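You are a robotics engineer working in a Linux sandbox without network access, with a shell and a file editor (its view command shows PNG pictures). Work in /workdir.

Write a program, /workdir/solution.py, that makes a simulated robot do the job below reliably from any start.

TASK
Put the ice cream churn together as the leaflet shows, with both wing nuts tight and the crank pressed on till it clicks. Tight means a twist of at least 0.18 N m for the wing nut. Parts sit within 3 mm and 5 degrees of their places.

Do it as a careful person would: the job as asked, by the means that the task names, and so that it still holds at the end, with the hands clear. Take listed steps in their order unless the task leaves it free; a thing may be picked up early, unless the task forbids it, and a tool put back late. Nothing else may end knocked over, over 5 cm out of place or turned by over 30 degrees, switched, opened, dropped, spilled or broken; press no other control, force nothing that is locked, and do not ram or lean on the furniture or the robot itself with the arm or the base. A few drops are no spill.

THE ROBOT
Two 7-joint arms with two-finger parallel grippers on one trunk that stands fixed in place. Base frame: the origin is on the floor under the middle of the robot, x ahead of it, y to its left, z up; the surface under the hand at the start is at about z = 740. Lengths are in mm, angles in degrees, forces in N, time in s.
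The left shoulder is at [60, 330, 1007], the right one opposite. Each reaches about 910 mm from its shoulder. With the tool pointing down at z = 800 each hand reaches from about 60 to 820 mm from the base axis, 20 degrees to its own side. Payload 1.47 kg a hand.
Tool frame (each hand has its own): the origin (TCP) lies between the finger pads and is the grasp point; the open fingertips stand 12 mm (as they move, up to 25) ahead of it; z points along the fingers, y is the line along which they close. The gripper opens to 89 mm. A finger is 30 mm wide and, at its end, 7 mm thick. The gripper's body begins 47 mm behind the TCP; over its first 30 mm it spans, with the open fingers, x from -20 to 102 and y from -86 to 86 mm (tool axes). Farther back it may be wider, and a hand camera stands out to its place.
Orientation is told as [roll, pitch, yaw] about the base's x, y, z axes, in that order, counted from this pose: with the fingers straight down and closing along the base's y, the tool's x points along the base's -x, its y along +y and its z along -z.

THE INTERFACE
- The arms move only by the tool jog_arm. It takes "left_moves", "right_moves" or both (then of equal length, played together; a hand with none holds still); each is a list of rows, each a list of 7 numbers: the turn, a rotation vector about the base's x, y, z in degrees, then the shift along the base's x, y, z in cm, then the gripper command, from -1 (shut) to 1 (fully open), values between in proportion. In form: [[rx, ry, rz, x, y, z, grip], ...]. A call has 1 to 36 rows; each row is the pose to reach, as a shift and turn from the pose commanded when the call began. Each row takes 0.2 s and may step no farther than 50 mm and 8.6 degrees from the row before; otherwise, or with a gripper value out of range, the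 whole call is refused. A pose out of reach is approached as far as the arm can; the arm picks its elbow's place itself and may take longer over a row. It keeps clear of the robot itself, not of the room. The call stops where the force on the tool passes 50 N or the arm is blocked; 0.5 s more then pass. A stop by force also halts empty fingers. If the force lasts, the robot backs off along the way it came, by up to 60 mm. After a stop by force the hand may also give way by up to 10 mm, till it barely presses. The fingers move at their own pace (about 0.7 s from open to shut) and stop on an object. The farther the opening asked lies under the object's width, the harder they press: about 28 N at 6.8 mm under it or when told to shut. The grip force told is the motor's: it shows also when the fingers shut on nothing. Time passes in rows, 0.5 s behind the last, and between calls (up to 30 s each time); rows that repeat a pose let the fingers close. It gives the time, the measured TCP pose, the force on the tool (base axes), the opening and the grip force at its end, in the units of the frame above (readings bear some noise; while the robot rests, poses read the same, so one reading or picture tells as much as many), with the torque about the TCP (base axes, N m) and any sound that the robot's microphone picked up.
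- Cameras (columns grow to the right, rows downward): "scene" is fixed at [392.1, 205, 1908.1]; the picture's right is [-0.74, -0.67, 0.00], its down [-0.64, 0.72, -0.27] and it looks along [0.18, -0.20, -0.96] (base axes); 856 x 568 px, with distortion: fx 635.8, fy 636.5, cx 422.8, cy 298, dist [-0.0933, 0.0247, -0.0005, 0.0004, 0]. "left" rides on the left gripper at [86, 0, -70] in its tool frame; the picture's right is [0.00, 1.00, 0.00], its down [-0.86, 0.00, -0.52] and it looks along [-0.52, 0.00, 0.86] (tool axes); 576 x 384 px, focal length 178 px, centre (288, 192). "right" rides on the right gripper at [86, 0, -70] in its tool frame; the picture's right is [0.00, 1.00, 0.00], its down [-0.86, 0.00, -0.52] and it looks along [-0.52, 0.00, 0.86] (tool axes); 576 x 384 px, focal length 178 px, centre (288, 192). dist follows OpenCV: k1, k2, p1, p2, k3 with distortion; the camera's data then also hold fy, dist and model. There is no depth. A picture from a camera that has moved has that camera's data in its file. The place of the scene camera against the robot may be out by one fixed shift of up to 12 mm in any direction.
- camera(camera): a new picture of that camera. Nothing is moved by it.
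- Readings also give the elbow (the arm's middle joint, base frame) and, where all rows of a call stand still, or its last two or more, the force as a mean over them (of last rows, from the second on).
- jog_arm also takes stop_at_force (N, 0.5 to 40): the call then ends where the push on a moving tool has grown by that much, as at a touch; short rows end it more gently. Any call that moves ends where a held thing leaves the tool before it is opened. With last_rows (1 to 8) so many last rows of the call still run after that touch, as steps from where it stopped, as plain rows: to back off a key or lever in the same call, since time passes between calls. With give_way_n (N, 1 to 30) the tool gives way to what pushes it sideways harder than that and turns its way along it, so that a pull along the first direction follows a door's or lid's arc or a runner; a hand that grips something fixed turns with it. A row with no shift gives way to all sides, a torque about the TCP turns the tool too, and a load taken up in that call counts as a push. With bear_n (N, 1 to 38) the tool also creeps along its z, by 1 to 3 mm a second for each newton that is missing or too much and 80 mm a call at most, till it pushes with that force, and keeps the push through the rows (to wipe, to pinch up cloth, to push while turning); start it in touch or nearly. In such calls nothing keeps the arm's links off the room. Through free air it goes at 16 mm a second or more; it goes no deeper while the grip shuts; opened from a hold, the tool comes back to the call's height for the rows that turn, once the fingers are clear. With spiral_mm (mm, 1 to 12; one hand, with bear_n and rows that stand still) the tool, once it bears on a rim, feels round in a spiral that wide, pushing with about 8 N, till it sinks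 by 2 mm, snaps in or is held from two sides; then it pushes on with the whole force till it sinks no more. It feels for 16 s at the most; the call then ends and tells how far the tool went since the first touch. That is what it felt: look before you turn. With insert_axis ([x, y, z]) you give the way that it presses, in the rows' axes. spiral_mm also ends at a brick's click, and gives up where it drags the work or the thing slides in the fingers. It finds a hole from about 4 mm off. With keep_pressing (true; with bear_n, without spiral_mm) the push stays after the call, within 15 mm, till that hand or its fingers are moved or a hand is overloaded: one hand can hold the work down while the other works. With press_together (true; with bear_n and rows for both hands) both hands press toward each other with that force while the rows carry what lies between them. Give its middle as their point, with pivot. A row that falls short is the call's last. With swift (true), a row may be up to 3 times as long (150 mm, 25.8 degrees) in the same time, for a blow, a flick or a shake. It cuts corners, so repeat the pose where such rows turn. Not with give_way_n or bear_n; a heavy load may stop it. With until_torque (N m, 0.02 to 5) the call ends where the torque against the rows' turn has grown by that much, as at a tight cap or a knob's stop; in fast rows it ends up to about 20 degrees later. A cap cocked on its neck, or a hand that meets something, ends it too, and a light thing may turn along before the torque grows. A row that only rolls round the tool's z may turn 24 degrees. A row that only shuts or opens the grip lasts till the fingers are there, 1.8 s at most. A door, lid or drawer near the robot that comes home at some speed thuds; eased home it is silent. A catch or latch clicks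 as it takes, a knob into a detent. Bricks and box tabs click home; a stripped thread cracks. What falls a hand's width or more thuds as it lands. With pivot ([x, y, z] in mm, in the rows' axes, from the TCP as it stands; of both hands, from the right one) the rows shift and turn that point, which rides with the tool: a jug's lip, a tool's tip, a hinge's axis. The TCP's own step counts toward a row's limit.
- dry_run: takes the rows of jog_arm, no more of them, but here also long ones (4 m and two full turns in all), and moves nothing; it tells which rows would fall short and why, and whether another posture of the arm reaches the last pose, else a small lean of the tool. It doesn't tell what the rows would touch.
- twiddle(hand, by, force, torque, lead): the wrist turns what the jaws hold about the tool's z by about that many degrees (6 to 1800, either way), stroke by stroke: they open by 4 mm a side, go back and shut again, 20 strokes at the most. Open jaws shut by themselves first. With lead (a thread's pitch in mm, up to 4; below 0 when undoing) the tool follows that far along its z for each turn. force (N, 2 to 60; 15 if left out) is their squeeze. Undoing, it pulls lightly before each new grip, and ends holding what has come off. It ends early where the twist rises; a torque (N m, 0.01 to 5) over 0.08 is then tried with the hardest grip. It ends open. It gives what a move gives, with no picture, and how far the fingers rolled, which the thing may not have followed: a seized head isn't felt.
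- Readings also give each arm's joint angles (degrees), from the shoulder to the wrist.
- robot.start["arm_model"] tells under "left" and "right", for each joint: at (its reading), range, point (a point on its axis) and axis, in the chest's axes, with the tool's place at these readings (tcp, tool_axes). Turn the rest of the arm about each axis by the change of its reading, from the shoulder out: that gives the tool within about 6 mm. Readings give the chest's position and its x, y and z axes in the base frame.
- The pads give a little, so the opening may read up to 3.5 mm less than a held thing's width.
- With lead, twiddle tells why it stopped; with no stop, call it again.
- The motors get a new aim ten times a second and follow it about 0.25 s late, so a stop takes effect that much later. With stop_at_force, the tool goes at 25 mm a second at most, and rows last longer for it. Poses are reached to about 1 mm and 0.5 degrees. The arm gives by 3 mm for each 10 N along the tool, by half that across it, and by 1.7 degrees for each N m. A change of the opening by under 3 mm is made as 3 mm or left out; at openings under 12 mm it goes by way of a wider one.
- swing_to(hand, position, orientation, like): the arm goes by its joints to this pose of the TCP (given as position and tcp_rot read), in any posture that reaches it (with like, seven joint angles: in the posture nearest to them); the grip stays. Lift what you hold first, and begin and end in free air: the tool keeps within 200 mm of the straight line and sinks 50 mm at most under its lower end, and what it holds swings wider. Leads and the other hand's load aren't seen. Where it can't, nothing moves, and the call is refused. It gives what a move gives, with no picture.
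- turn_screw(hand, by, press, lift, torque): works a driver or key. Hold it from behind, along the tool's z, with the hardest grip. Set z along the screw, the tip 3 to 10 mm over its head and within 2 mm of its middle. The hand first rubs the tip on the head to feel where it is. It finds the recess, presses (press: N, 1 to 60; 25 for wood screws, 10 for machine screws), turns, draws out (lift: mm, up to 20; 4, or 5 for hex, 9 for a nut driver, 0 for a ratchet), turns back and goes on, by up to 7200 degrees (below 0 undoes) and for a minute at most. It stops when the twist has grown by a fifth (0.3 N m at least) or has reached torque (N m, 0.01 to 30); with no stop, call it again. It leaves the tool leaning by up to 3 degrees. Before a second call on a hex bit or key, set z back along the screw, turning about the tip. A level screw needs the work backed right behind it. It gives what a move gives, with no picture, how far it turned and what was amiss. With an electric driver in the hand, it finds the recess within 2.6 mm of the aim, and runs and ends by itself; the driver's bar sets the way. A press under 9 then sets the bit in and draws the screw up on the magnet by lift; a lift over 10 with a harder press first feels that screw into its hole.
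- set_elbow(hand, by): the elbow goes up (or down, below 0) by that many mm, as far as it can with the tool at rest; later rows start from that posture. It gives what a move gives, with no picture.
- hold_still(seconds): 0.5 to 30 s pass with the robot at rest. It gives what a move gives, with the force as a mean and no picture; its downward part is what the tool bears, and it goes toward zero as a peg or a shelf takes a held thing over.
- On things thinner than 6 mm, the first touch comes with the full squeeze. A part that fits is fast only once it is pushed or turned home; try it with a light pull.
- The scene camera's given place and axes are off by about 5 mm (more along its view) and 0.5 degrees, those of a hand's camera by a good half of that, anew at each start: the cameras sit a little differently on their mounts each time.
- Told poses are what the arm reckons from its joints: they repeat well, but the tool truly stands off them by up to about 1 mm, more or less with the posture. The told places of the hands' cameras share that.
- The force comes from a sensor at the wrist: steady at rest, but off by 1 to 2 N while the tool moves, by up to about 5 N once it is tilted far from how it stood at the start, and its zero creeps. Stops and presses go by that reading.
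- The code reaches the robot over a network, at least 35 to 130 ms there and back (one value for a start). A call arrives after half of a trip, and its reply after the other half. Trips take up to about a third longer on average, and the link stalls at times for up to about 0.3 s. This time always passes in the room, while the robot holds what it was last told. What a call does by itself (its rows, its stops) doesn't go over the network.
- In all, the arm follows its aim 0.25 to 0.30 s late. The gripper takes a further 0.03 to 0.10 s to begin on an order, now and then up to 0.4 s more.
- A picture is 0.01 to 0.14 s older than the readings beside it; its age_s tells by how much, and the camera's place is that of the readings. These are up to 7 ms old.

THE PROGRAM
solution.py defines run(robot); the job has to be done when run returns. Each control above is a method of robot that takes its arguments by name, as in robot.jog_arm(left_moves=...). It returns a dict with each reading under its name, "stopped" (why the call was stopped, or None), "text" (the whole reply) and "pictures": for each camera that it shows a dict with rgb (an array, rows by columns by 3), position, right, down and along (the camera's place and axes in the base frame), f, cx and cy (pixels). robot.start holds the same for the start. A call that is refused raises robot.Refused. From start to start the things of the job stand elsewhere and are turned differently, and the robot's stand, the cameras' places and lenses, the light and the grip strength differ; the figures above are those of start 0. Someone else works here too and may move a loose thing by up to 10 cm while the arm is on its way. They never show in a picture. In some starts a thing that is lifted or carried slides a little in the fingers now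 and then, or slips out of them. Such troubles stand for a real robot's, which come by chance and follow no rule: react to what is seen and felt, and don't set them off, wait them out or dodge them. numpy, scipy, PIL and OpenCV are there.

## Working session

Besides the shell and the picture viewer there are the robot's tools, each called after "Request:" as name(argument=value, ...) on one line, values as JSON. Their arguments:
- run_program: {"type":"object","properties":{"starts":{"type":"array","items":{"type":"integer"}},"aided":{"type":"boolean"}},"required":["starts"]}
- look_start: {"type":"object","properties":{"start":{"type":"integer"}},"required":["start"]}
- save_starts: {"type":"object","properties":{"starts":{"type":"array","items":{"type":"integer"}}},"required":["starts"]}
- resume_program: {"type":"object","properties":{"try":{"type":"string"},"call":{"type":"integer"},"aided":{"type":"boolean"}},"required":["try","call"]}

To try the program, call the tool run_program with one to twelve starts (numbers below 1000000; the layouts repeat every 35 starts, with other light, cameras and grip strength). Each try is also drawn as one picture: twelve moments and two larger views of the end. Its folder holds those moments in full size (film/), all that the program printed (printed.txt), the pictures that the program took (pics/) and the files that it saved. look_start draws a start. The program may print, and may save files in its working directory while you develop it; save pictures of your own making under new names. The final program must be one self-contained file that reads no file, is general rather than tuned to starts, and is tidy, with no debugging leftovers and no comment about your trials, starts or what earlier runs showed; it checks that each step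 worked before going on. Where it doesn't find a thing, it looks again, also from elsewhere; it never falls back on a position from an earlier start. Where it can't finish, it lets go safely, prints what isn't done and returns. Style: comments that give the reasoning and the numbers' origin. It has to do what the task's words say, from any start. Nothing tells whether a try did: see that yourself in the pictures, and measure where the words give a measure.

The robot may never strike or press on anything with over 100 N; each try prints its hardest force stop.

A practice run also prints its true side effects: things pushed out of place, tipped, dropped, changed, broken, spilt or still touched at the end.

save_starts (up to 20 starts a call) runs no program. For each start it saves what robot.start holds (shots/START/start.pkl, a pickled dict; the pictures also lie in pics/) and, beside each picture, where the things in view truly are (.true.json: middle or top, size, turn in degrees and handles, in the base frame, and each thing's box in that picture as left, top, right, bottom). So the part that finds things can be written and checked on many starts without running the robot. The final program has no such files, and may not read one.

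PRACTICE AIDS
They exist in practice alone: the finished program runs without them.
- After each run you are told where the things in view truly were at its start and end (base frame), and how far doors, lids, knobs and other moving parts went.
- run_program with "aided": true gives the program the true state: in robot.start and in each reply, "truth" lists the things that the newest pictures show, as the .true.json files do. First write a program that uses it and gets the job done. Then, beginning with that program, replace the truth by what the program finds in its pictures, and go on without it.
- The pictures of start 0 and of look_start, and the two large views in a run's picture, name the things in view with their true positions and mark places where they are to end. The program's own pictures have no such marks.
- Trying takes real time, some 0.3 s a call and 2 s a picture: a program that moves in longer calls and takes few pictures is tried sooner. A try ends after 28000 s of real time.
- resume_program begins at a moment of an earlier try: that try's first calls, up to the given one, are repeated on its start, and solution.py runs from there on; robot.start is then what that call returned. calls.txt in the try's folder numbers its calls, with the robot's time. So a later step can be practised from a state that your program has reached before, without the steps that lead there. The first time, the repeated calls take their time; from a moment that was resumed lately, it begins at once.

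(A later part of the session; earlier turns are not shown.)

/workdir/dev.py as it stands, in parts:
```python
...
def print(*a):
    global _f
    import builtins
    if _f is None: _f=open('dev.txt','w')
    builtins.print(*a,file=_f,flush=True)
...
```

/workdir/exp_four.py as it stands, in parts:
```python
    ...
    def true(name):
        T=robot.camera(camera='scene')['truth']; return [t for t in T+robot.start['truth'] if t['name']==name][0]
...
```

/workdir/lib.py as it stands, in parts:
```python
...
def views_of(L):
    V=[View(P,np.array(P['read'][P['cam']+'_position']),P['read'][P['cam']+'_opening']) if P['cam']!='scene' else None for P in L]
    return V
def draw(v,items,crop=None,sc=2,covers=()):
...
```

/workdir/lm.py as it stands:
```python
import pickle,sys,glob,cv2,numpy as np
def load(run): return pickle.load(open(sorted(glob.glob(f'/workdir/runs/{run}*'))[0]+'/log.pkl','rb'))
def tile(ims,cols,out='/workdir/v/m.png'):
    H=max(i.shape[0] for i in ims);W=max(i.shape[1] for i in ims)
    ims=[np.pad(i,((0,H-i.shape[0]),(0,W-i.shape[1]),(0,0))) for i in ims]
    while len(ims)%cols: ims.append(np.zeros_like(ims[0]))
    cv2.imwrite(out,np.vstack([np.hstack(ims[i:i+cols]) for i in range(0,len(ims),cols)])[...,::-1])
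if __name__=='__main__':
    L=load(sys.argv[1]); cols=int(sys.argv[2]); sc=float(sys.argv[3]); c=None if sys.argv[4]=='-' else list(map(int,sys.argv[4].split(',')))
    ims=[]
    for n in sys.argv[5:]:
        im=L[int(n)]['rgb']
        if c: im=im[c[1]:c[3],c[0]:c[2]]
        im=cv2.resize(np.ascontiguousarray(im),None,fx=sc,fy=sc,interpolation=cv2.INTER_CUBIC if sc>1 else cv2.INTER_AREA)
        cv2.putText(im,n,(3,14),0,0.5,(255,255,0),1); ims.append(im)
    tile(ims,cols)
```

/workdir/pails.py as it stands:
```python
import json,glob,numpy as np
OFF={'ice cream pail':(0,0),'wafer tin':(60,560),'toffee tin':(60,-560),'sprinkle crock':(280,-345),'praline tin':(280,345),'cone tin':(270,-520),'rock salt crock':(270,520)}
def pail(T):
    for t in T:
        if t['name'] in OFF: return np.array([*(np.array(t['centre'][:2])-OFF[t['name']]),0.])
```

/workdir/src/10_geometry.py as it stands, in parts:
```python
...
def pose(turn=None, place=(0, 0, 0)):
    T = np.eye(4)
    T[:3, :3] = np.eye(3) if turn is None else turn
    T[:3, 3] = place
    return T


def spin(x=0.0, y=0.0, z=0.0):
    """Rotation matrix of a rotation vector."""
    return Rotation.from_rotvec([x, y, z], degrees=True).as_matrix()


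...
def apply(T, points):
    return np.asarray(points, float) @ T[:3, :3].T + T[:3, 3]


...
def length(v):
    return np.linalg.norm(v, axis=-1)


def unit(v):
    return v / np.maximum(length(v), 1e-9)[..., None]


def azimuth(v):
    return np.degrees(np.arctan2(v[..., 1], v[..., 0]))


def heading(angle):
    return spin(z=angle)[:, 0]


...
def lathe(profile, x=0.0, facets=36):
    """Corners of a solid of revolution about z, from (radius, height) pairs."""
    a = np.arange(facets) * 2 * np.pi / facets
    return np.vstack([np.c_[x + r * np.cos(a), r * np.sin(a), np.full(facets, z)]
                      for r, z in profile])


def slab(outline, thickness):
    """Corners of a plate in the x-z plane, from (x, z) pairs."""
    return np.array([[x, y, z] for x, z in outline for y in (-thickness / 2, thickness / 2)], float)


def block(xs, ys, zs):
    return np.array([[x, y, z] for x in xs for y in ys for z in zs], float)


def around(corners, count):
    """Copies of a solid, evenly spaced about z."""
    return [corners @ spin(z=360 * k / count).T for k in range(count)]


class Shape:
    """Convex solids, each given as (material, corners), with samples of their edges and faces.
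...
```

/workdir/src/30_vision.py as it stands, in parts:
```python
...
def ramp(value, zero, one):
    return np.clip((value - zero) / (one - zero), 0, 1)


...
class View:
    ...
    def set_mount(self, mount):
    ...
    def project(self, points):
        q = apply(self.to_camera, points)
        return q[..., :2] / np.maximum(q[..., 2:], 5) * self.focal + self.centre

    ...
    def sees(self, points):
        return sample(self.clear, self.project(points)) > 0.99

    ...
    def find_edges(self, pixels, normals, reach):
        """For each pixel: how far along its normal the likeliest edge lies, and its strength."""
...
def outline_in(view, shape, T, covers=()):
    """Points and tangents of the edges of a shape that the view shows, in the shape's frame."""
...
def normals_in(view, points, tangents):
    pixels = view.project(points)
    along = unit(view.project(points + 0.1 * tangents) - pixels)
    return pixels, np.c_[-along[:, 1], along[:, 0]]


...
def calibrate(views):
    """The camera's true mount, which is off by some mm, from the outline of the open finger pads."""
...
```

View /workdir/v/m.png

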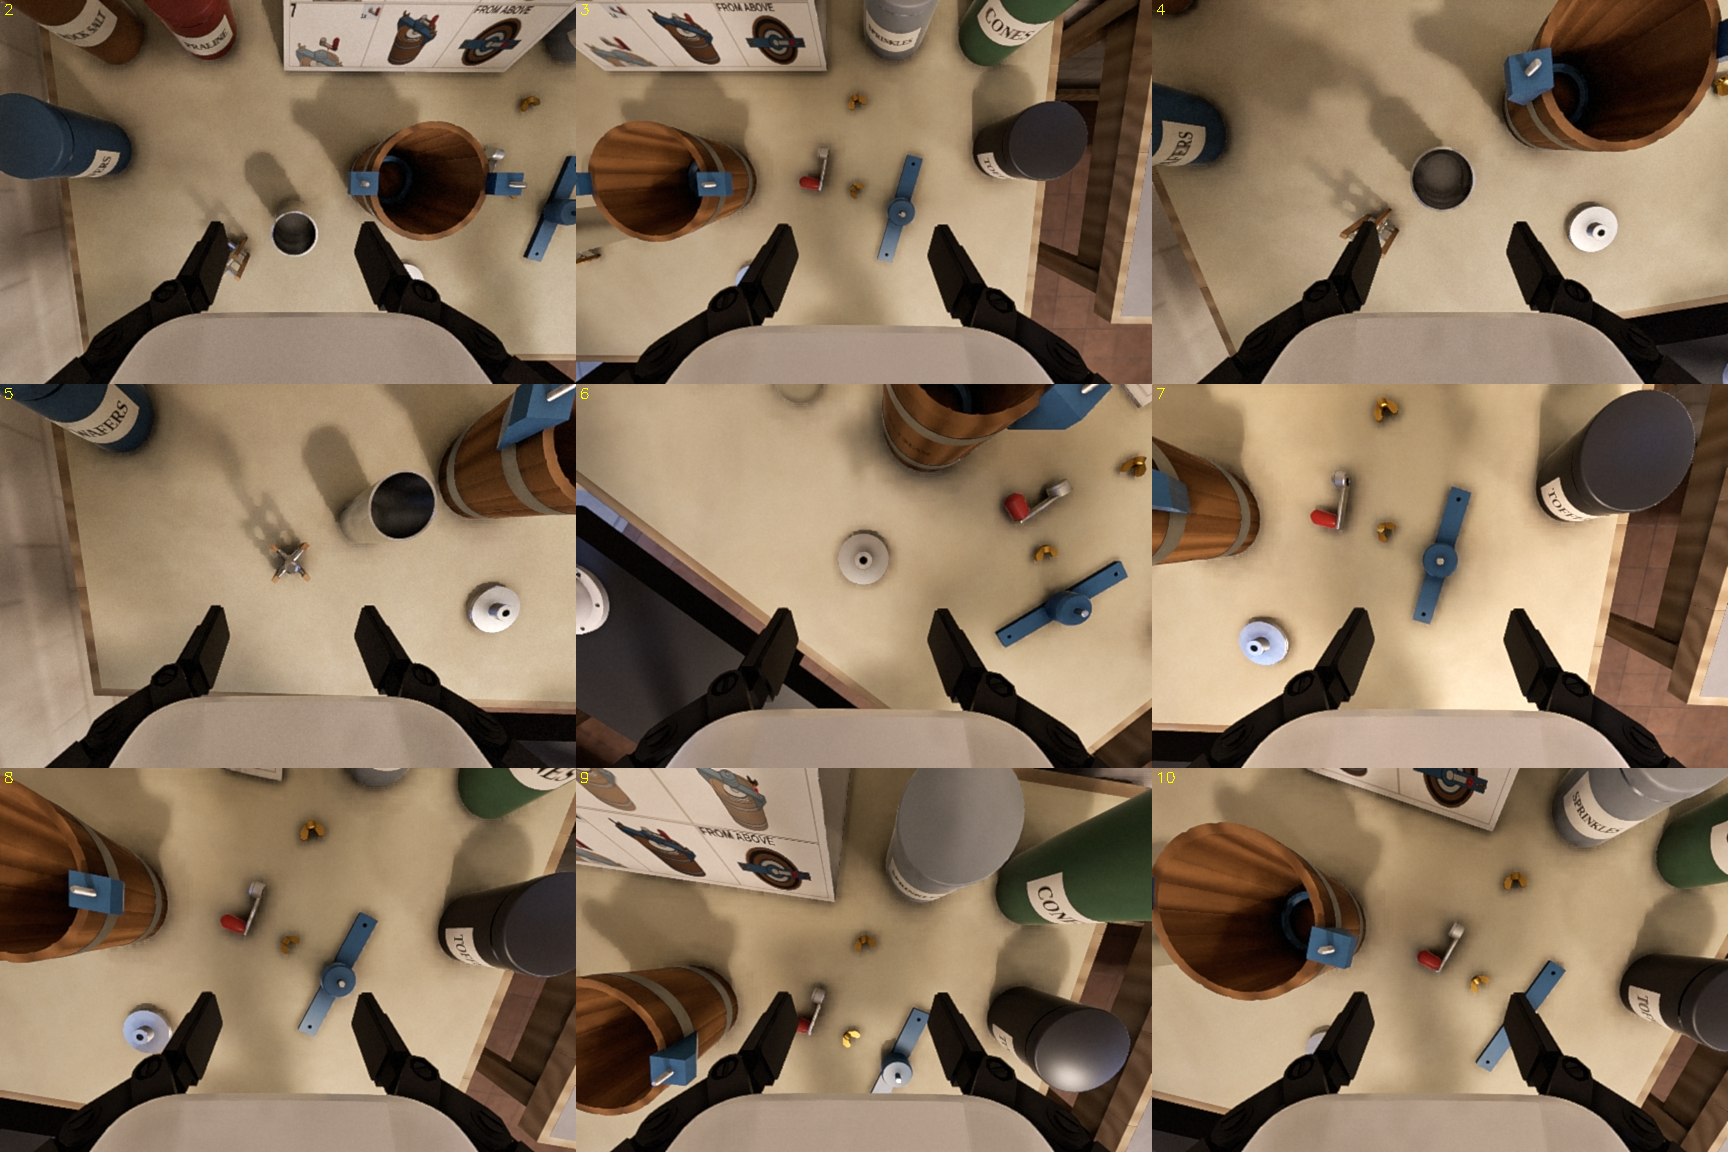

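```bash
cd /workdir; python3 - <<'E'
import pickle
s=pickle.load(open('shots/0/start.pkl','rb'))
print({k:(type(v).__name__) for k,v in s.items()})
print(s['arm_model']['left'])
from pails import pail
import json,glob,collections
P=collections.defaultdict(list)
for i in range(35):
    T=[]
    for f in glob.glob(f'shots/{i}/pics/*.true.json'):
        j=json.load(open(f)); T+= j if isinstance(j,list) else j.get('things',[])
    try: P[tuple(pail(T)[:2])].append(i)
    except Exception as e: print(i,e)
print(dict(P))
E
head -30 runs/019_start62/dev.txt | cut -c1-200; ls -la --time-style=full-iso runs/019_start*/log.pkl; cat runs/018_start2/dev.txt | tail -12 | cut -c1-330
```

```text
{'stopped': 'NoneType', 'text': 'str', 't': 'float', 'left_position': 'list', 'left_tcp_rot': 'list', 'left_wrist_force': 'list', 'left_moment': 'list', 'left_opening': 'float', 'left_gripper_force': 'float', 'left_joint angles': 'list', 'left_elbow': 'list', 'right_position': 'list', 'right_tcp_rot': 'list', 'right_wrist_force': 'list', 'right_moment': 'list', 'right_opening': 'float', 'right_gripper_force': 'float', 'right_joint angles': 'list', 'right_elbow': 'list', 'chest position': 'list', 'chest axes': 'list', 'pictures': 'dict', 'arm_model': 'dict'}
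{'at': [-23.97, 8.1, -18.86, 101.13, 2.72, 71.26, 136.48], 'range': [[-175.0, 175.0], [-116.0, 118.0], [-175.0, 175.0], [-3.0, 181.0], [-175.0, 175.0], [-95.0, 178.0], [-175.0, 175.0]], 'point': [[60.0, 330.0, 0.0], [60.0, 330.0, 0.0], [97.7, 346.8, 290.1], [135.8, 382.3, 283.1], [391.4, 620.1, 246.1], [391.4, 620.1, 246.1], [446.5, 672.5, 149.1]], 'axis': [[0.0, 0.0, -1.0], [-0.4063, 0.9138, 0.0], [-0.1288, -0.0573, -0.99], [-0.6769, 0.7346, 0.0456], [-0.6862, -0.6523, 0.3219], [-0.6888, 0.7249, 0.0006], [0.0008, 0.0, 1.0]], 'slides': [False, False, False, False, False, False, False], 'tcp': [446.3, 672.5, -0.7], 'tool_axes': [[-1.0, -0.0003, 0.0008], [-0.0003, 1.0, 0.0], [-0.0008, 0.0, -1.0]]}
3 'NoneType' object is not subscriptable
26 'NoneType' object is not subscriptable
27 'NoneType' object is not subscriptable
34 'NoneType' object is not subscriptable
{(np.float64(655.0), np.float64(0.0)): [0, 13, 17, 18], (np.float64(655.0), np.float64(-100.0)): [1, 7, 23], (np.float64(605.0), np.float64(-100.0)): [2, 11, 29, 33], (np.float64(655.0), np.float64(-50.0)): [4, 19, 30], (np.float64(605.0), np.float64(0.0)): [5], (np.float64(605.0), np.float64(100.0)): [6, 10, 25, 31], (np.float64(655.0), np.float64(-150.0)): [8], (np.float64(705.0), np.float64(-50.0)): [9], (np.float64(705.0), np.float64(0.0)): [12], (np.float64(605.0), np.float64(50.0)): [14, 24, 28, 32], (np.float64(655.0), np.float64(50.0)): [15, 20], (np.float64(655.0), np.float64(100.0)): [16], (np.float64(605.0), np.float64(-50.0)): [21, 22]}
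6 l go 380.0 270.0 1000.0|p 379.5 270.8 999.9|a 0.1 24.9 0.1|F 0.0 0.0 0.0|M 0.00 0.00 0.03|o 88.9 0|J -4 -53 16 160 12 47 3|e 1224|  
12 r go 380.0 -270.0 1000.0|p 380.6 -269.9 1000.1|a -0.0 24.9 -0.1|F 0.0 0.0 0.1|M -0.01 0.02 0.00|o 88.9 0|J 16 -51 -2 160 -11 47 20|e 1233|  
pic 0 left survey []
pic 1 right survey []
14 l go 620.0 240.0 1000.0|p 620.4 240.5 999.8|a -0.0 24.8 0.1|F 0.0 0.3 0.0|M -0.05 -0.01 0.01|o 88.9 0|J -16 2 26 118 -9 36 16|e 1298|  
16 r go 620.0 -240.0 1000.0|p 620.6 -239.8 999.5|a 0.1 24.9 -0.2|F -0.1 0.0 0.2|M 0.00 0.00 0.01|o 88.9 0|J 16 2 -5 118 -7 35 15|e 1298|  
pic 2 left survey []
pic 3 right survey []
19 r go 300.0 -480.0 1050.0|p 299.4 -479.2 1049.7|a 0.0 -0.2 0.0|F 0.2 0.3 0.0|M -0.03 0.04 0.00|o 88.9 0|J 0 -43 -22 136 -15 85 -15|e 1254|  
21 l go 540.6 239.5 935.0|p 540.0 240.4 935.2|a -10.4 21.9 -0.2|F 0.2 -0.1 0.3|M 0.02 0.06 0.02|o 88.9 0|J -13 -7 24 138 7 27 -5|e 1304|  
pic 4 left cream can []
22 l go 475.0 345.7 935.0|p 474.5 346.3 934.7|a 1.9 21.9 0.0|F 0.0 0.2 0.1|M -0.03 -0.01 0.02|o 88.9 0|J -16 -22 15 152 12 28 -9|e 1298|  
pic 5 left dasher []
25 l go 300.0 480.0 1050.0|p 299.5 480.3 1049.9|a 0.1 0.2 -0.1|F 0.1 0.1 0.2|M -0.01 0.01 0.00|o 88.9 0|J -27 -39 -4 137 -2 82 -30|e 1268|  
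28 r go 409.4 -30.8 935.0|p 409.8 -30.5 935.2|a 40.6 21.9 -0.1|F 0.1 -0.3 0.2|M 0.01 0.02 0.01|o 88.9 0|J 31 -12 10 144 4 27 -3|e 1304|  
pic 6 right can lid []
30 r go 558.0 -313.2 935.0|p 558.0 -313.2 935.1|a 2.0 21.9 0.0|F 0.0 0.1 0.2|M -0.03 0.02 0.01|o 88.9 0|J 9 -5 -7 136 -1 27 1|e 1303|  
pic 7 right gear bridge []
32 r go 600.6 -229.4 935.0|p 600.5 -228.9 935.6|a 10.8 21.9 0.0|F 0.1 0.1 0.3|M -0.02 0.02 0.00|o 88.9 0|J 13 4 -3 125 0 28 -0|e 1295|  
pic 8 right wing nut []
34 r go 769.3 -229.9 935.0|p 769.0 -230.0 934.2|a 8.1 21.8 0.1|F -0.1 0.1 0.0|M -0.02 -0.01 0.00|o 88.9 0|J 10 35 -3 81 2 42 -2|e 1216|  
pic 9 right wing nut []
35 r go 645.5 -152.2 935.0|p 645.5 -152.0 935.5|a 16.8 22.0 -0.3|F -0.1 0.2 0.0|M -0.03 0.00 -0.01|o 88.9 0|J 17 15 0 111 -1 32 1|e 1276|  
pic 10 right crank []
39 r go 300.0 -480.0 1050.0|p 299.6 -479.7 1050.1|a 0.1 0.2 -0.0|F -0.1 0.3 0.0|M -0.02 -0.01 -0.01|o 88.9 0|J -3 -42 -20 137 -14 84 -17|e 1256|  
pic 11 scene  []
-rw-r--r-- 1 agent agent 8790263 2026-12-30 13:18:58.140568508 +0000 runs/019_start38/log.pkl
-rw-r--r-- 1 agent agent 8790124 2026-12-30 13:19:01.904568667 +0000 runs/019_start42/log.pkl
-rw-r--r-- 1 agent agent 8789154 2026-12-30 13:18:41.684567814 +0000 runs/019_start44/log.pkl
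-rw-r--r-- 1 agent agent 8789579 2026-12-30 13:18:40.872567780 +0000 runs/019_start61/log.pkl
-rw-r--r-- 1 agent agent 8790429 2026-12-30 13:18:40.640567770 +0000 runs/019_start62/log.pkl
-rw-r--r-- 1 agent agent 8789439 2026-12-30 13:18:44.540567934 +0000 runs/019_start69/log.pkl
pic 9 right near [('crank', [603.0, -124.0, 944.0], -90.0, 0, [922.0, 966.0]), ('ice cream pail', [603.0, -95.0, 816.0], -90.0, 0, [740.0, 891.0])]
347 r bear|p 603.0 -94.5 938.1|a 0.0 -0.3 -0.0|F -0.1 -0.6 2.4|M 0.15 0.07 0.01|o 23.9 28|J 47 28 -30 88 15 68 14|e 1244|  
pic 10 right on [('crank', [603.0, -125.0, 930.0], -90.0, 0, [908.0, 952.0]), ('ice cream pail', [603.0, -95.0, 816.0], -90.0, 0, [740.0, 891.0])]
349 r bear|p 602.9 -94.5 937.9|a 0.0 -0.0 0.1|F -1.1 -0.5 9.2|M 0.07 0.06 0.00|o 23.9 28|J 47 28 -30 88 15 68 14|e 1245|  
pic 11 right on [('crank', [603.0, -125.0, 930.0], -90.0, 0, [908.0, 952.0]), ('ice cream pail', [603.0, -95.0, 816.0], -90.0, 0, [740.0, 891.0])]
351 r bear|p 603.0 -94.5 937.6|a 0.0 0.2 0.1|F -5.4 -2.0 17.7|M 0.00 0.08 0.00|o 23.9 28|J 47 28 -30 89 15 67 14|e 1245|  
pic 12 right on [('crank', [603.0, -125.0, 930.0], -90.0, 0, [908.0, 952.0]), ('ice cream pail', [603.0, -95.0, 816.0], -90.0, 0, [740.0, 892.0])]
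353 r bear|p 603.0 -94.5 936.3|a -0.1 0.1 -0.2|F -11.5 -4.0 26.6|M -0.19 0.30 -0.02|o 23.9 28|J 47 28 -30 88 15 68 14|e 1244|  {'heard': 'snap'}
pic 13 right on [('crank', [603.0, -125.0, 929.0], -90.0, 0, [907.0, 951.0]), ('ice cream pail', [603.0, -95.0, 816.0], -90.0, 0, [740.0, 892.0])]
355 r grip 44|p 603.0 -94.5 936.1|a -0.1 -0.0 -0.3|F 0.1 -0.3 0.4|M 0.05 0.01 0.01|o 44.1 0|J 47 28 -30 88 14 68 15|e 1244|  
356 r go 603.0 -94.5 976.3|p 602.7 -95.1 959.2|a -0.1 -0.0 -0.3|F 0.2 -0.2 0.1|M 0.05 0.03 0.00|o 44.1 0|J 47 27 -30 86 14 71 15|e 1247|  
pic 14 right done [('crank', [603.0, -125.0, 929.0], -90.0, 0, [907.0, 951.0]), ('ice cream pail', [603.0, -95.0, 816.0], -90.0, 0, [740.0, 891.0])]
```

```bash
cd /workdir; python3 - <<'E'
from lib import *
L=load('005_start0')
print([(i,P['cam'],P['tag']) for i,P in enumerate(L)])
L=load('013_start2')
print([(i,P['cam'],P['tag']) for i,P in enumerate(L)])
E
python3 lm.py 013_start2 4 0.8 - 0 1 2 4 5 6 7 9 10 11 12 14 15 16 17 19
```

```text
[(0, 'right', 'open89'), (1, 'right', 'open70'), (2, 'right', 'open50'), (3, 'right', 'open34'), (4, 'right', 'open20'), (5, 'right', 'open10'), (6, 'right', 'open0'), (7, 'right', 'open89'), (8, 'right', 'pail'), (9, 'right', 'pail'), (10, 'right', 'pail'), (11, 'right', 'pail'), (12, 'right', 'pail'), (13, 'right', 'pail'), (14, 'right', 'pail'), (15, 'right', 'pail'), (16, 'right', 'pail'), (17, 'right', 'pail side'), (18, 'right', 'bridge'), (19, 'right', 'bridge'), (20, 'right', 'bridge'), (21, 'right', 'bridge'), (22, 'right', 'bridge'), (23, 'right', 'crank/nut'), (24, 'right', 'crank/nut'), (25, 'right', 'crank/nut'), (26, 'right', 'crank/nut'), (27, 'right', 'crank/nut'), (28, 'right', 'crank/nut'), (29, 'right', 'crank/nut'), (30, 'right', 'crank/nut'), (31, 'left', 'open89'),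 (32, 'left', 'open34'), (33, 'left', 'open0'), (34, 'left', 'open89'), (35, 'left', 'left things'), (36, 'left', 'left things'), (37, 'left', 'left things'), (38, 'left', 'left things'), (39, 'left', 'left things'), (40, 'left', 'left things'), (41, 'left', 'lid'), (42, 'left', 'gripper'), (43, 'left', 'gripper'), (44, 'left', 'gripper'), (45, 'scene', '')]
[(0, 'right', 'cream can pre'), (1, 'right', 'cream can held'), (2, 'right', 'cream can over'), (3, 'right', 'down'), (4, 'right', 'cream can done'), (5, 'left', 'dasher pre'), (6, 'left', 'dasher held'), (7, 'left', 'dasher over'), (8, 'left', 'down'), (9, 'left', 'dasher done'), (10, 'left', 'can lid pre'), (11, 'left', 'can lid held'), (12, 'left', 'can lid over'), (13, 'left', 'down'), (14, 'left', 'can lid done'), (15, 'right', 'gear bridge pre'), (16, 'right', 'gear bridge held'), (17, 'right', 'gear bridge over'), (18, 'right', 'down'), (19, 'right', 'gear bridge done')]
```

View /workdir/v/m.png

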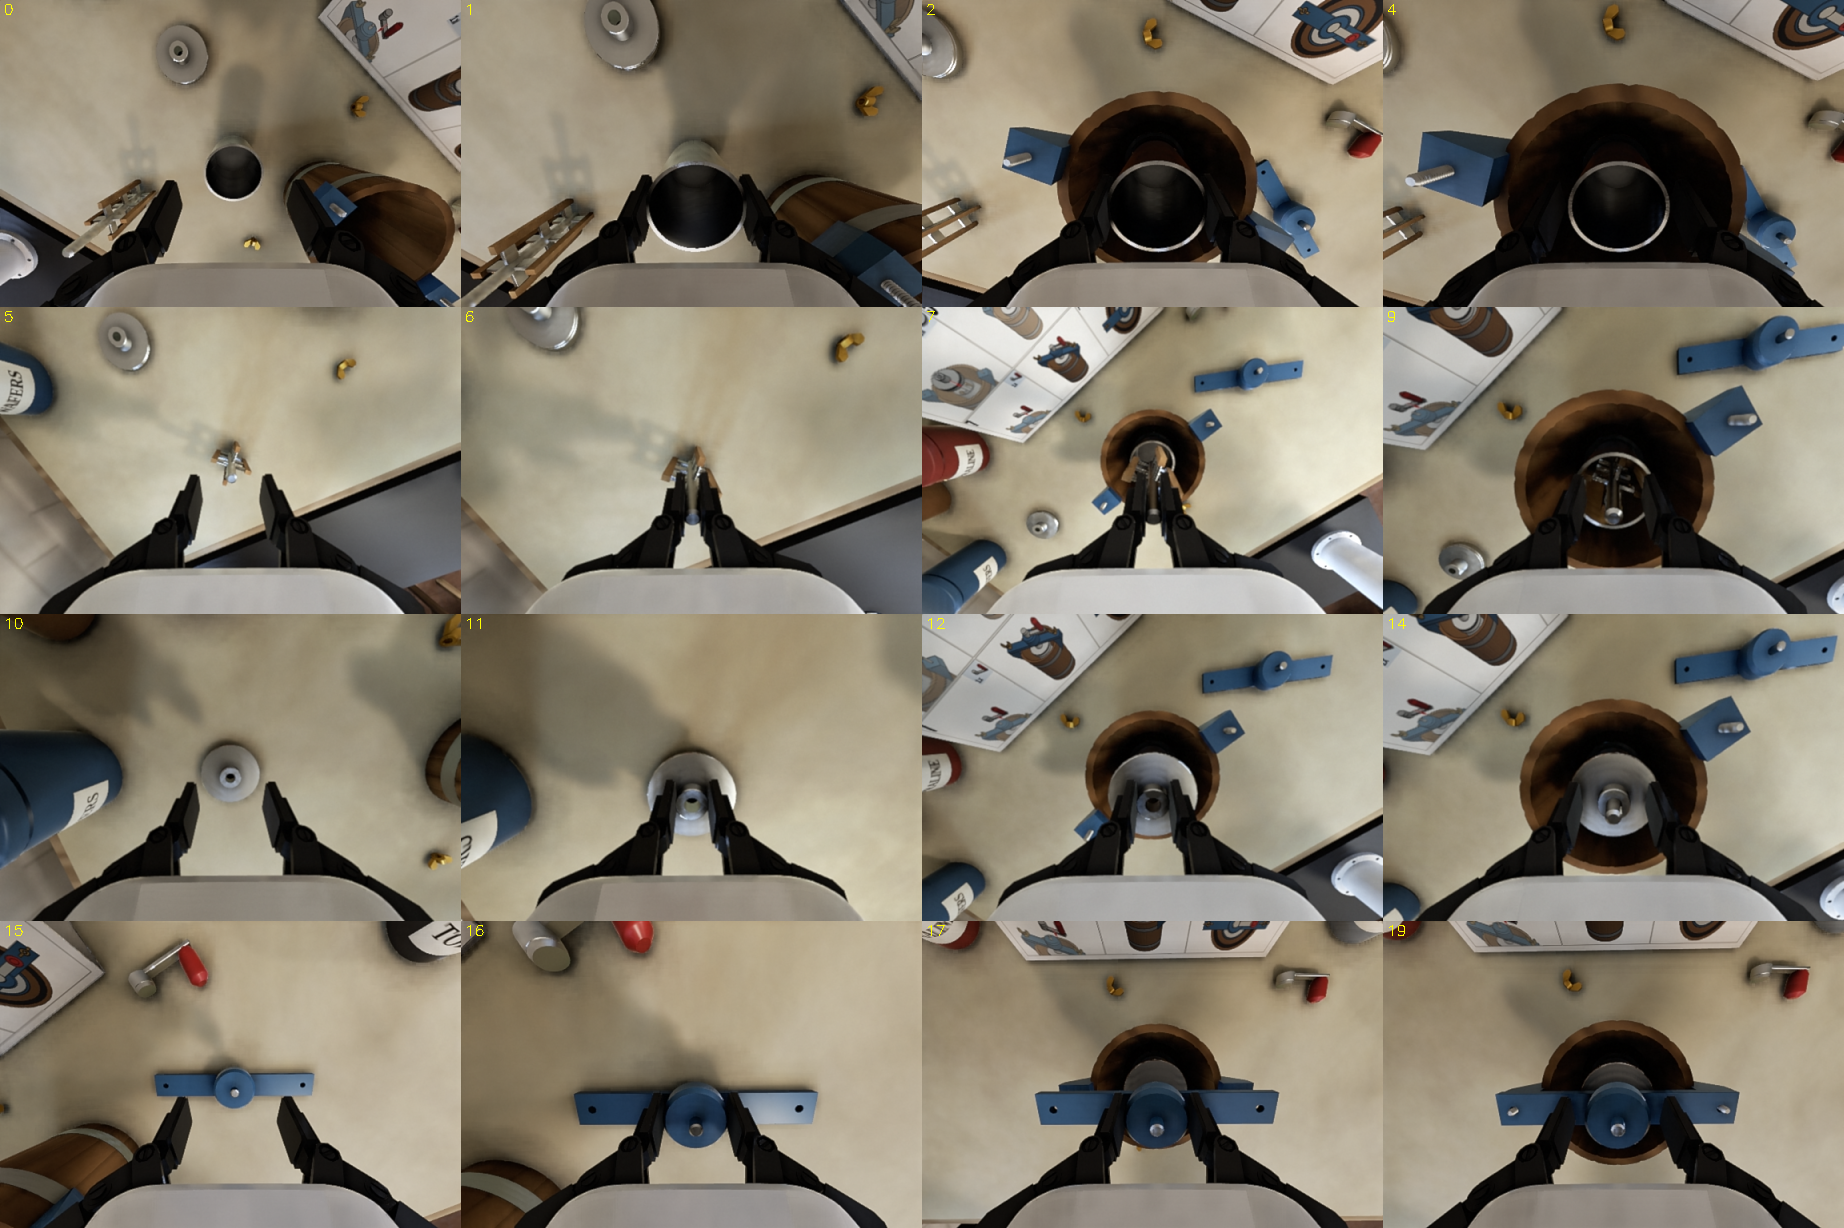

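```bash
cd /workdir; cat > t3.py <<'E'
from lib import *
L=load('005_start0'); V=views_of(L)
M=calibrate([V[31],V[34]])
for v in V[31:45]: v.set_mount(M)
T=pose(spin(z=73),(591,313,740))
T=fit(DASHER,T,V[35:42],[3,3,1,.1,.1,5])
print(T[:3,3],azimuth(T[:3,0]))
ims=[]
for v in V[35:42]:
    c=v.project(apply(T,DASHER.middle))
    if v.sees(apply(T,DASHER.middle)[None])[0]:
        ims.append(draw(v,[(DASHER,T)],70,4))
        im=cv2.resize((255*(v.rgb/255.)**.7).astype('u1'),None,fx=4,fy=4,interpolation=cv2.INTER_CUBIC)
        for z in range(0,100,10):
            for k in range(4):
                u=(v.project(apply(T,heading(90*k)*14+z*UP))+.5)*4-.5
                if k==0: cv2.putText(im,str(z),tuple(u.astype(int)+[4,0]),0,.35,(255,0,0),1)
                cv2.circle(im,tuple(u.round().astype(int)),1,(255,0,0),-1)
        c=np.clip(c,70,v.size-70).astype(int); ims.append(im[(c[1]-70)*4:(c[1]+70)*4,(c[0]-70)*4:(c[0]+70)*4])
tile(ims[:8],4)
E
python3 t3.py
```

```text
[590.17 312.19 739.03] 72.59151319671695
```

View /workdir/v/m.png

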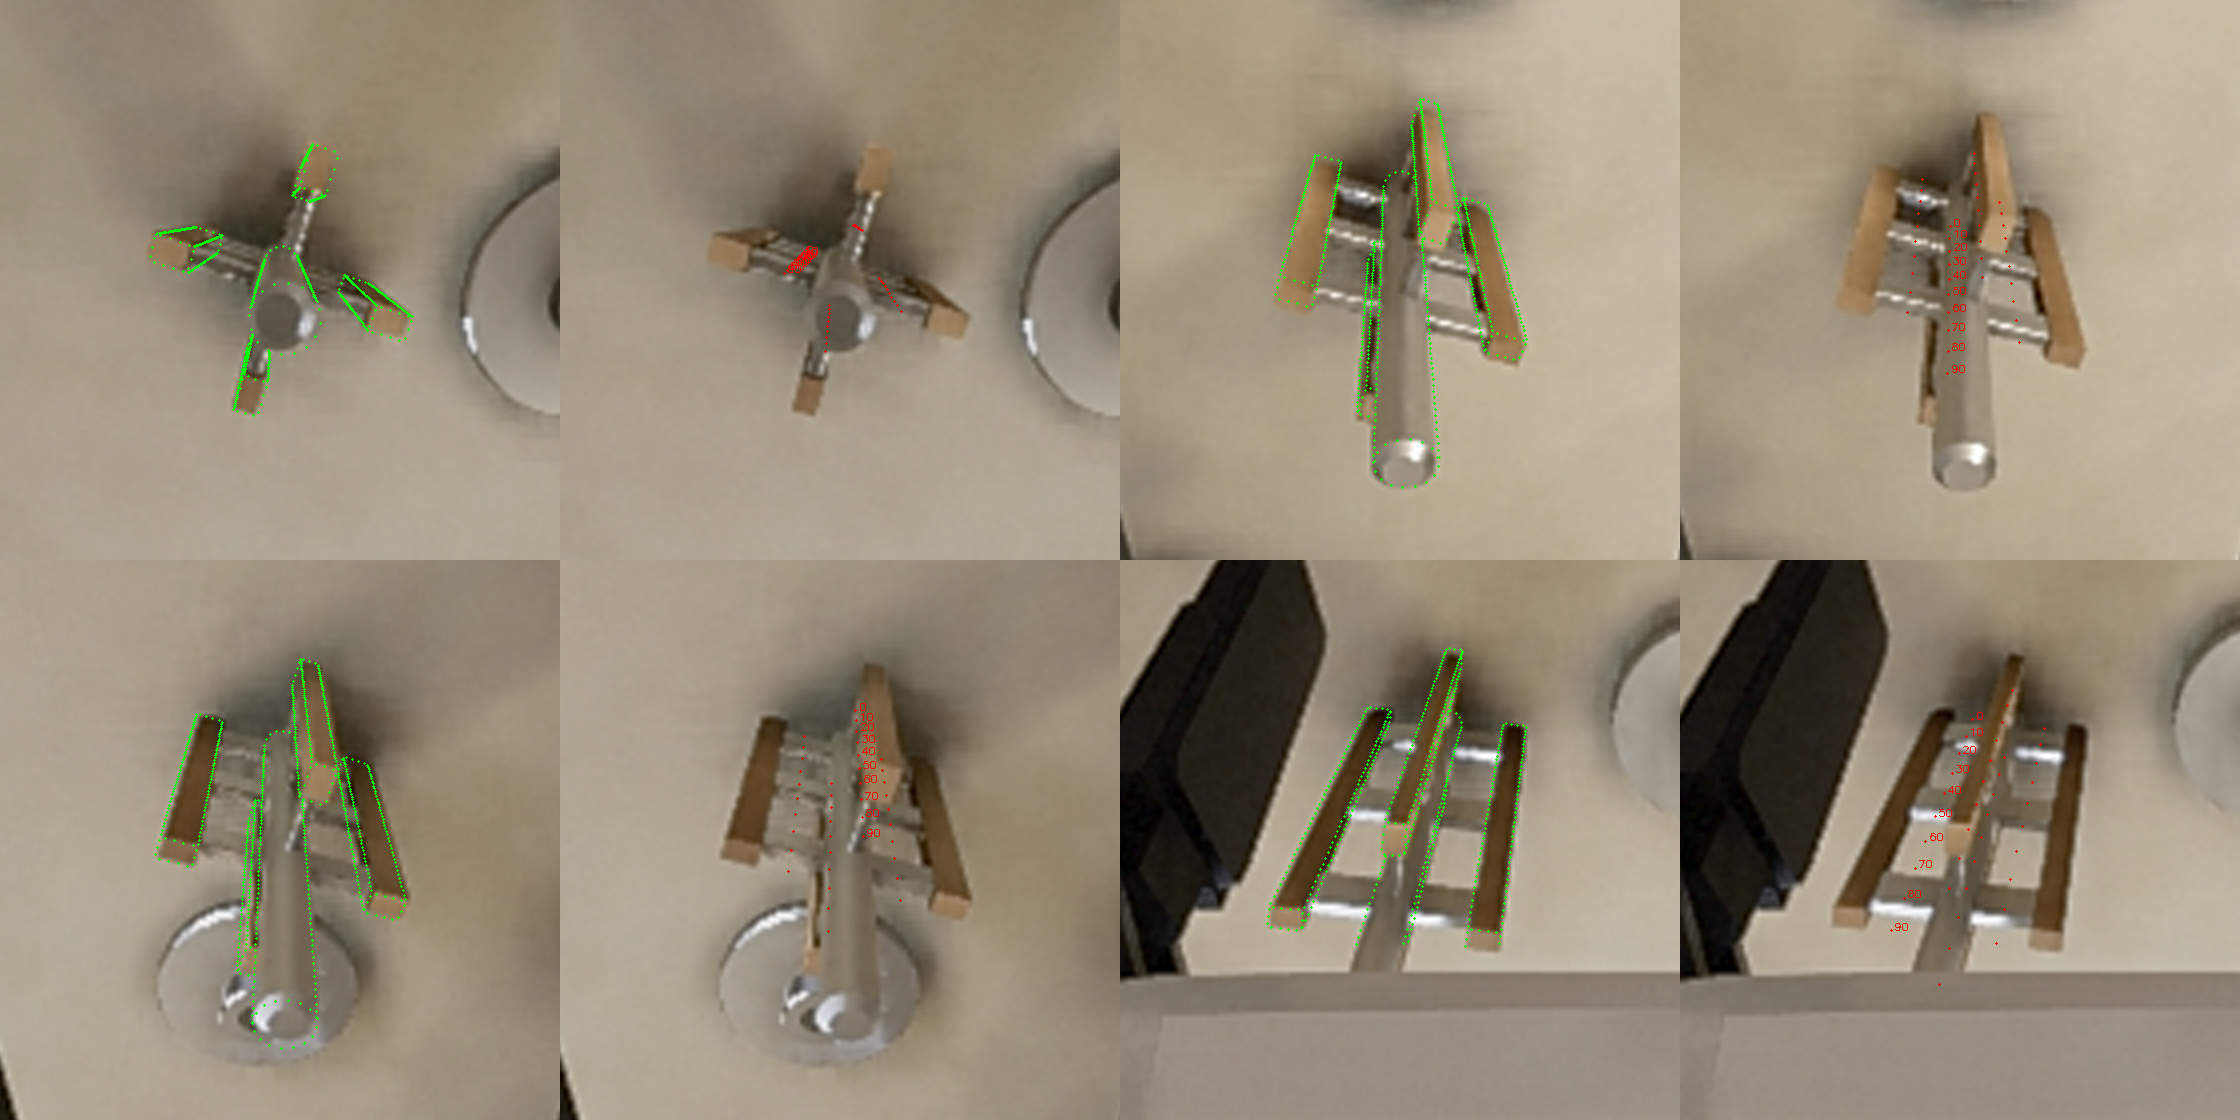

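```bash
cd /workdir; cat > t3.py <<'E'
from lib import *
L=load('005_start0'); V=views_of(L)
M=calibrate([V[31],V[34]])
for v in V[31:45]: v.set_mount(M)
T=pose(spin(z=73),(591,313,740)); W=V[35:42]
def make(p):
    r0,r1,th,z0,z1,s0,s1,sh,st,rs=p
    return Shape([("steel", lathe([(rs, 0), (rs, 135.5),(4,138)], facets=16))]+[("wood", s) for s in around(block((r0, r1), (-th/2, th/2), (z0, z1)), 4)]
      +[("steel",s) for z in (s0,(s0+s1)/2,s1) for s in around(block((-r0,r0),(-st/2,st/2),(z-sh/2,z+sh/2)),4)[:2]],spacing=2)
def cost(p,T):
    S=make(p); c=[];
    for v in W:
        X,t=outline_in(v,S,T)
        if len(X)<10: continue
        t=t@T[:3,:3].T; X=apply(T,X); w=length(np.cross(t,unit(X-v.eye)))
        o,s=v.find_edges(*normals_in(v,X,t),2); c.append((np.sum(w*ramp(s,0,15)*np.exp(-(o/.6)**2)),w.sum()))
    c=np.array(c).sum(0); return -c[0]/c[1]
p=np.array([22.5,31,5,5,88,15,80,8,4,6.])
for it in range(4):
    T=fit(make(p),T,W,[3,3,.5,.1,.1,5]); best=cost(p,T)
    for i in range(len(p)):
        st=[.5,.5,.5,2,1,2,1.5,1.5,1,.3][i]/(1+it*.5)
        for sg in (1,-1):
            while True:
                q=p.copy(); q[i]+=sg*st; c=cost(q,T)
                if c<best: p,best=q,c
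                else: break
    print(p,best,T[:3,3])
S=make(p)
tile([draw(v,[(S,T)],70,4) for v in W if v.sees(apply(T,S.middle)[None])[0]][:4],4)
E
time python3 t3.py
```

```text
[22.  31.   5.   5.  88.  11.  81.5  9.5  5.   6.3] -0.3619045985238049 [590.56 312.06 739.41]
[22.   30.67  5.33  5.   88.67 11.   81.5   9.5   4.33  6.3 ] -0.3926082022100252 [590.35 311.62 739.64]
[22.   30.92  5.58  5.   88.67 10.   81.5   9.5   3.83  6.6 ] -0.3973865382104592 [590.33 311.52 739.61]
[22.   30.92  5.78  5.   88.27 10.   81.5   8.9   3.83  6.48] -0.40409044105626835 [590.2  311.64 739.63]
real	0m15.066s
user	0m14.103s
sys	0m0.402s
```

View /workdir/v/m.png

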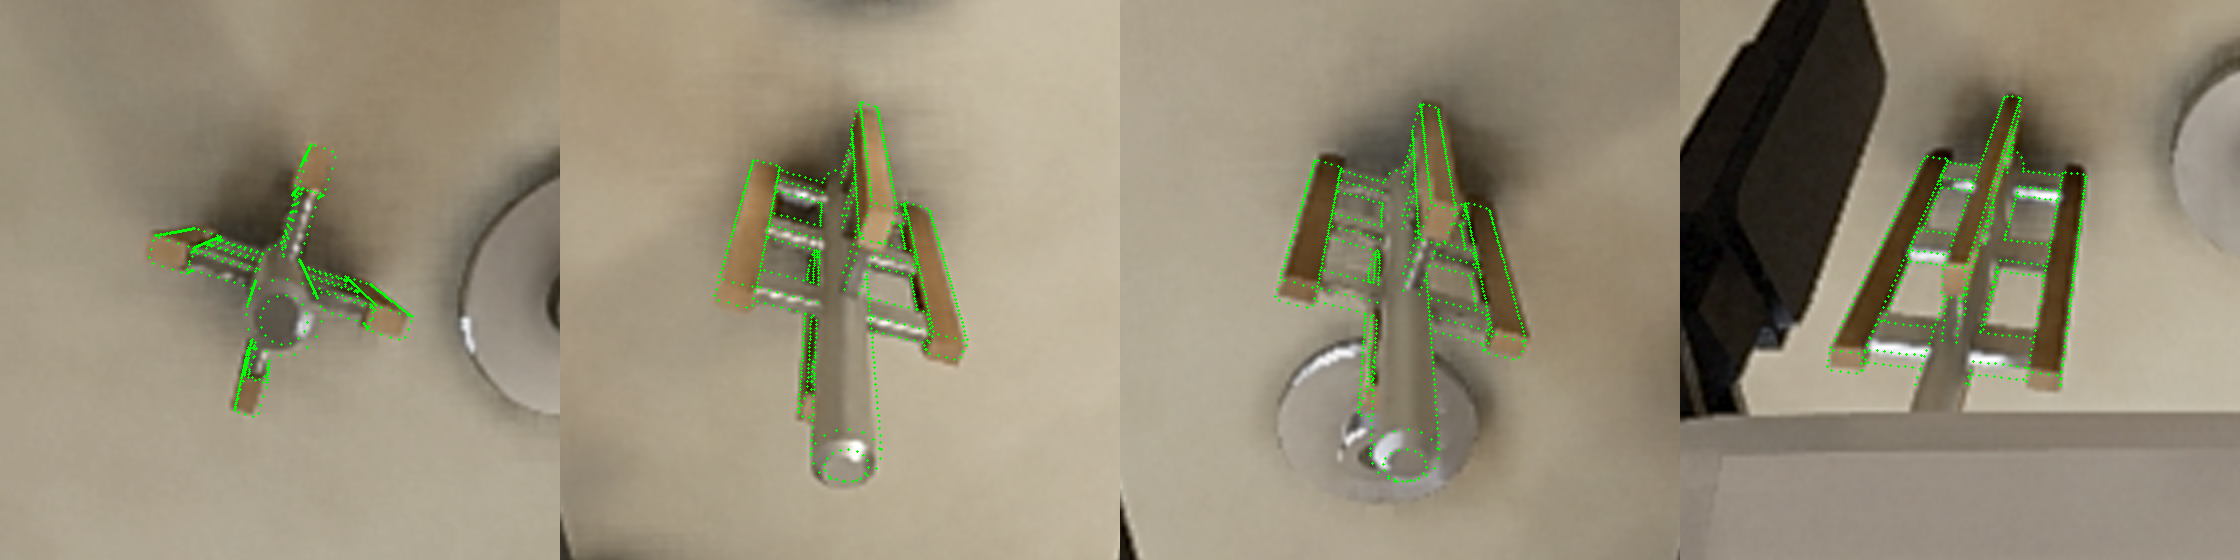

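```bash
cd /workdir; cat > t4.py <<'E'
from lib import *
ims=[]
for r in ('007_start0','008_start0','009_start0','010_start0','013_start5','011_start1'):
    try: L=load(r)
    except Exception as e: print(r,e); continue
    V=views_of(L)
    for i,(v,P) in enumerate(zip(V,L)):
        if v is None: continue
        for t in P['truth'] or []:
            if t['name'] in('dasher','cream can') and t['tilt']>20:
                c=np.array(t['centre']); d=length(c-v.eye)
                if v.sees(c[None])[0]:
                    print(r,i,t['name'],t['centre'],t['tilt'],t['yaw'],t['foot_top_z'],round(d))
                    u=np.clip(v.project(c),70,v.size-70).astype(int)
                    ims.append((d,cv2.resize(v.rgb[u[1]-70:u[1]+70,u[0]-70:u[0]+70].astype('u1'),None,fx=3,fy=3,interpolation=cv2.INTER_CUBIC)))
tile([i for d,i in sorted(ims,key=lambda a:a[0])][:8],4)
E
python3 t4.py | head -20
```

```text
007_start0 8 dasher [722.0, 298.0, 764.0] 90 67.0 [720.0, 808.0] 455
007_start0 9 dasher [722.0, 298.0, 764.0] 90 67.0 [720.0, 808.0] 371
007_start0 10 dasher [722.0, 298.0, 764.0] 90 67.0 [720.0, 808.0] 418
007_start0 11 dasher [722.0, 298.0, 764.0] 90 67.0 [720.0, 808.0] 171
007_start0 12 dasher [722.0, 298.0, 764.0] 90 67.0 [720.0, 808.0] 171
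007_start0 13 dasher [722.0, 298.0, 764.0] 90 67.0 [720.0, 808.0] 414
007_start0 14 dasher [722.0, 298.0, 764.0] 90 67.0 [720.0, 808.0] 386
007_start0 15 dasher [722.0, 298.0, 764.0] 90 67.0 [720.0, 808.0] 425
007_start0 18 dasher [722.0, 298.0, 764.0] 90 67.0 [720.0, 808.0] 391
007_start0 19 dasher [722.0, 298.0, 764.0] 90 67.0 [720.0, 808.0] 380
007_start0 20 dasher [722.0, 298.0, 764.0] 90 67.0 [720.0, 808.0] 407
008_start0 4 dasher [722.0, 298.0, 764.0] 90 67.0 [720.0, 808.0] 602
008_start0 6 dasher [722.0, 298.0, 764.0] 90 67.0 [720.0, 808.0] 590
008_start0 7 dasher [722.0, 298.0, 764.0] 90 67.0 [720.0, 808.0] 589
009_start0 1 dasher [722.0, 298.0, 764.0] 90 67.0 [720.0, 808.0] 588
009_start0 2 dasher [722.0, 298.0, 764.0] 90 67.0 [720.0, 808.0] 580
009_start0 3 dasher [722.0, 298.0, 764.0] 90 67.0 [720.0, 808.0] 580
```

View /workdir/v/m.png

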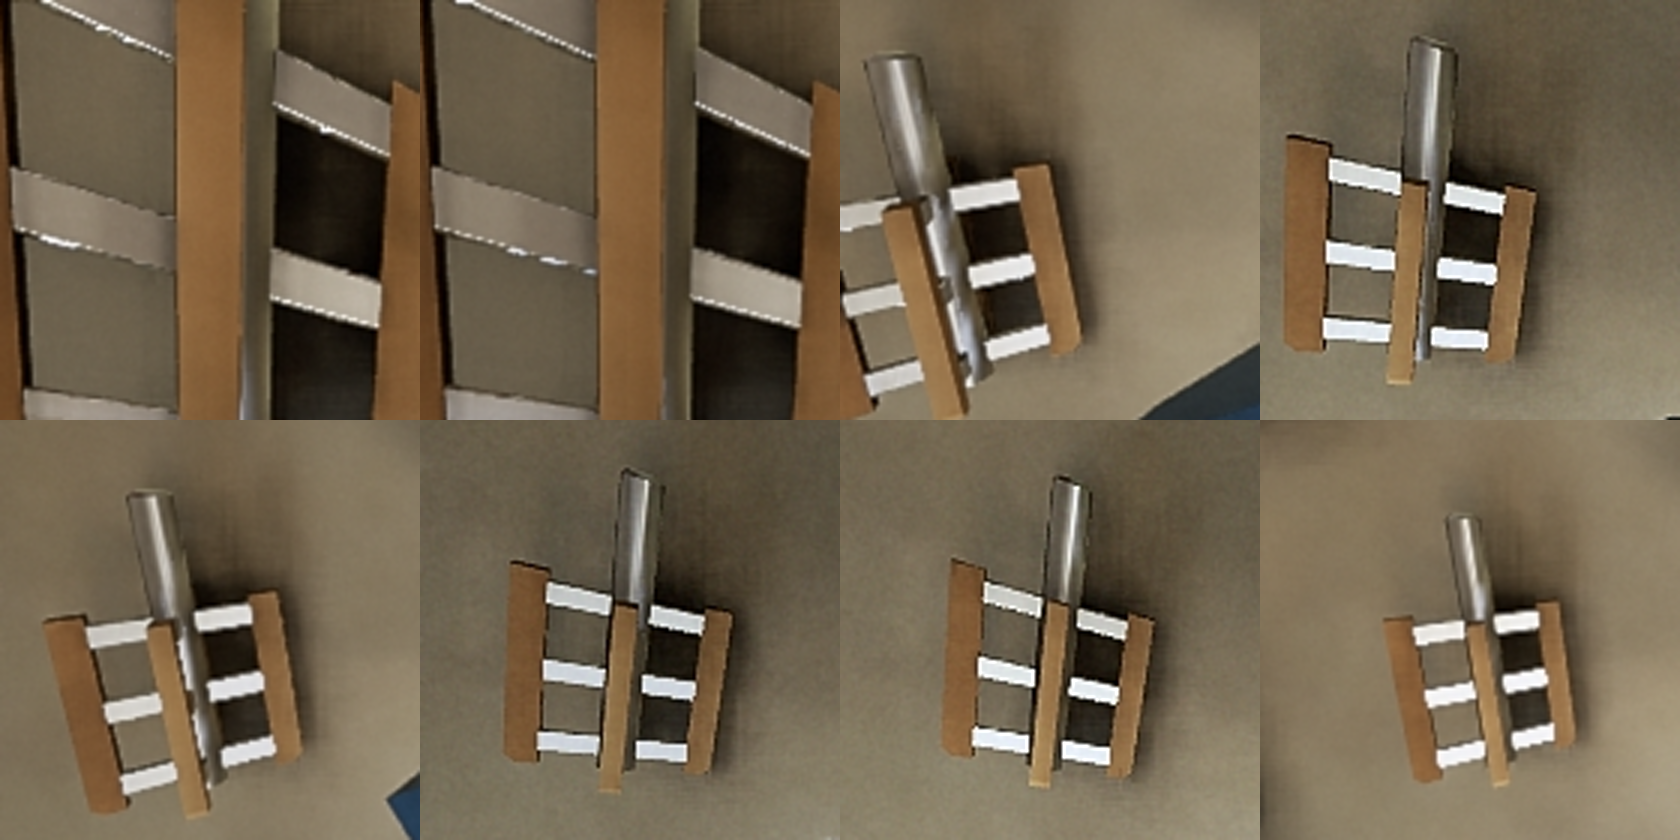

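```bash
cd /workdir; cat > t3.py <<'E'
from lib import *
L=load('010_start0'); V=views_of(L)
M=pose(spin(.17,.07,.49)@CAMERA_MOUNT[:3,:3],CAMERA_MOUNT[:3,3]+[4.65,0,1.05])
W=[]
for v,P in zip(V,L):
    if P['cam']=='left':
        v.set_mount(M)
        for t in P['truth']:
            if t['name']=='dasher' and t['tilt']>80 and 90<length(np.array(t['centre'])-v.eye)<260: W.append(v); c=np.array(t['centre']); 
print(len(W),c)
def make(p):
    r0,r1,th,z0,z1,s0,s1,sh,st,rs,ch=p
    return Shape([("steel", lathe([(rs, 0), (rs, 136),(4,138)], facets=16))]+[("wood", s) for s in around(slab([(r0,z0),(r1-ch,z0),(r1,z0+ch),(r1,z1),(r0,z1)],th), 4)]
      +[("steel",s) for z in (s0,(s0+s1)/2,s1) for s in around(block((-r0,r0),(-st/2,st/2),(z-sh/2,z+sh/2)),4)[:2]],spacing=2)
def cost(p,T):
    S=make(p); c=[];
    for v in W:
        X,t=outline_in(v,S,T)
        if len(X)<10: continue
        t=t@T[:3,:3].T; X=apply(T,X); w=length(np.cross(t,unit(X-v.eye)))
        o,s=v.find_edges(*normals_in(v,X,t),2); c.append((np.sum(w*ramp(s,0,15)*np.exp(-(o/.6)**2)),w.sum()))
    c=np.array(c).sum(0); return -c[0]/c[1]
p=np.array([22,31,5.5,0,88,11,81,8,3,6.,3])
S=make(p); best=None
for yaw in range(0,360,6):
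    R=spin(z=yaw)@spin(x=90)@spin(z=45); T=pose(R,c-R@S.middle); k=cost(p,T) if 1 else 0
    if best is None or k<best[0]: best=k,T
T=best[1]
for it in range(4):
    T=fit(make(p),T,W,[3,3,1,1,1,5]); best=cost(p,T)
    for i in range(len(p)):
        st=[.5,.5,.5,1,1,2,1.5,1.5,1,.3,1][i]/(1+it*.5)
        for sg in (1,-1):
            while True:
                q=p.copy(); q[i]+=sg*st; c=cost(q,T) if q[i]>0 or i==3 else 0
                if c<best: p,best=q,c
                else: break
    print(p,best,apply(T,S.middle))
S=make(p)
tile([draw(v,[(S,T)],80,3) for v in W][:4],4)
E
time python3 t3.py
```

```text
Traceback (most recent call last):
  File "/workdir/t3.py", line 10, in <module>
    print(len(W),c)
                 ^
NameError: name 'c' is not defined

real	0m1.017s
user	0m0.994s
sys	0m0.076s
```

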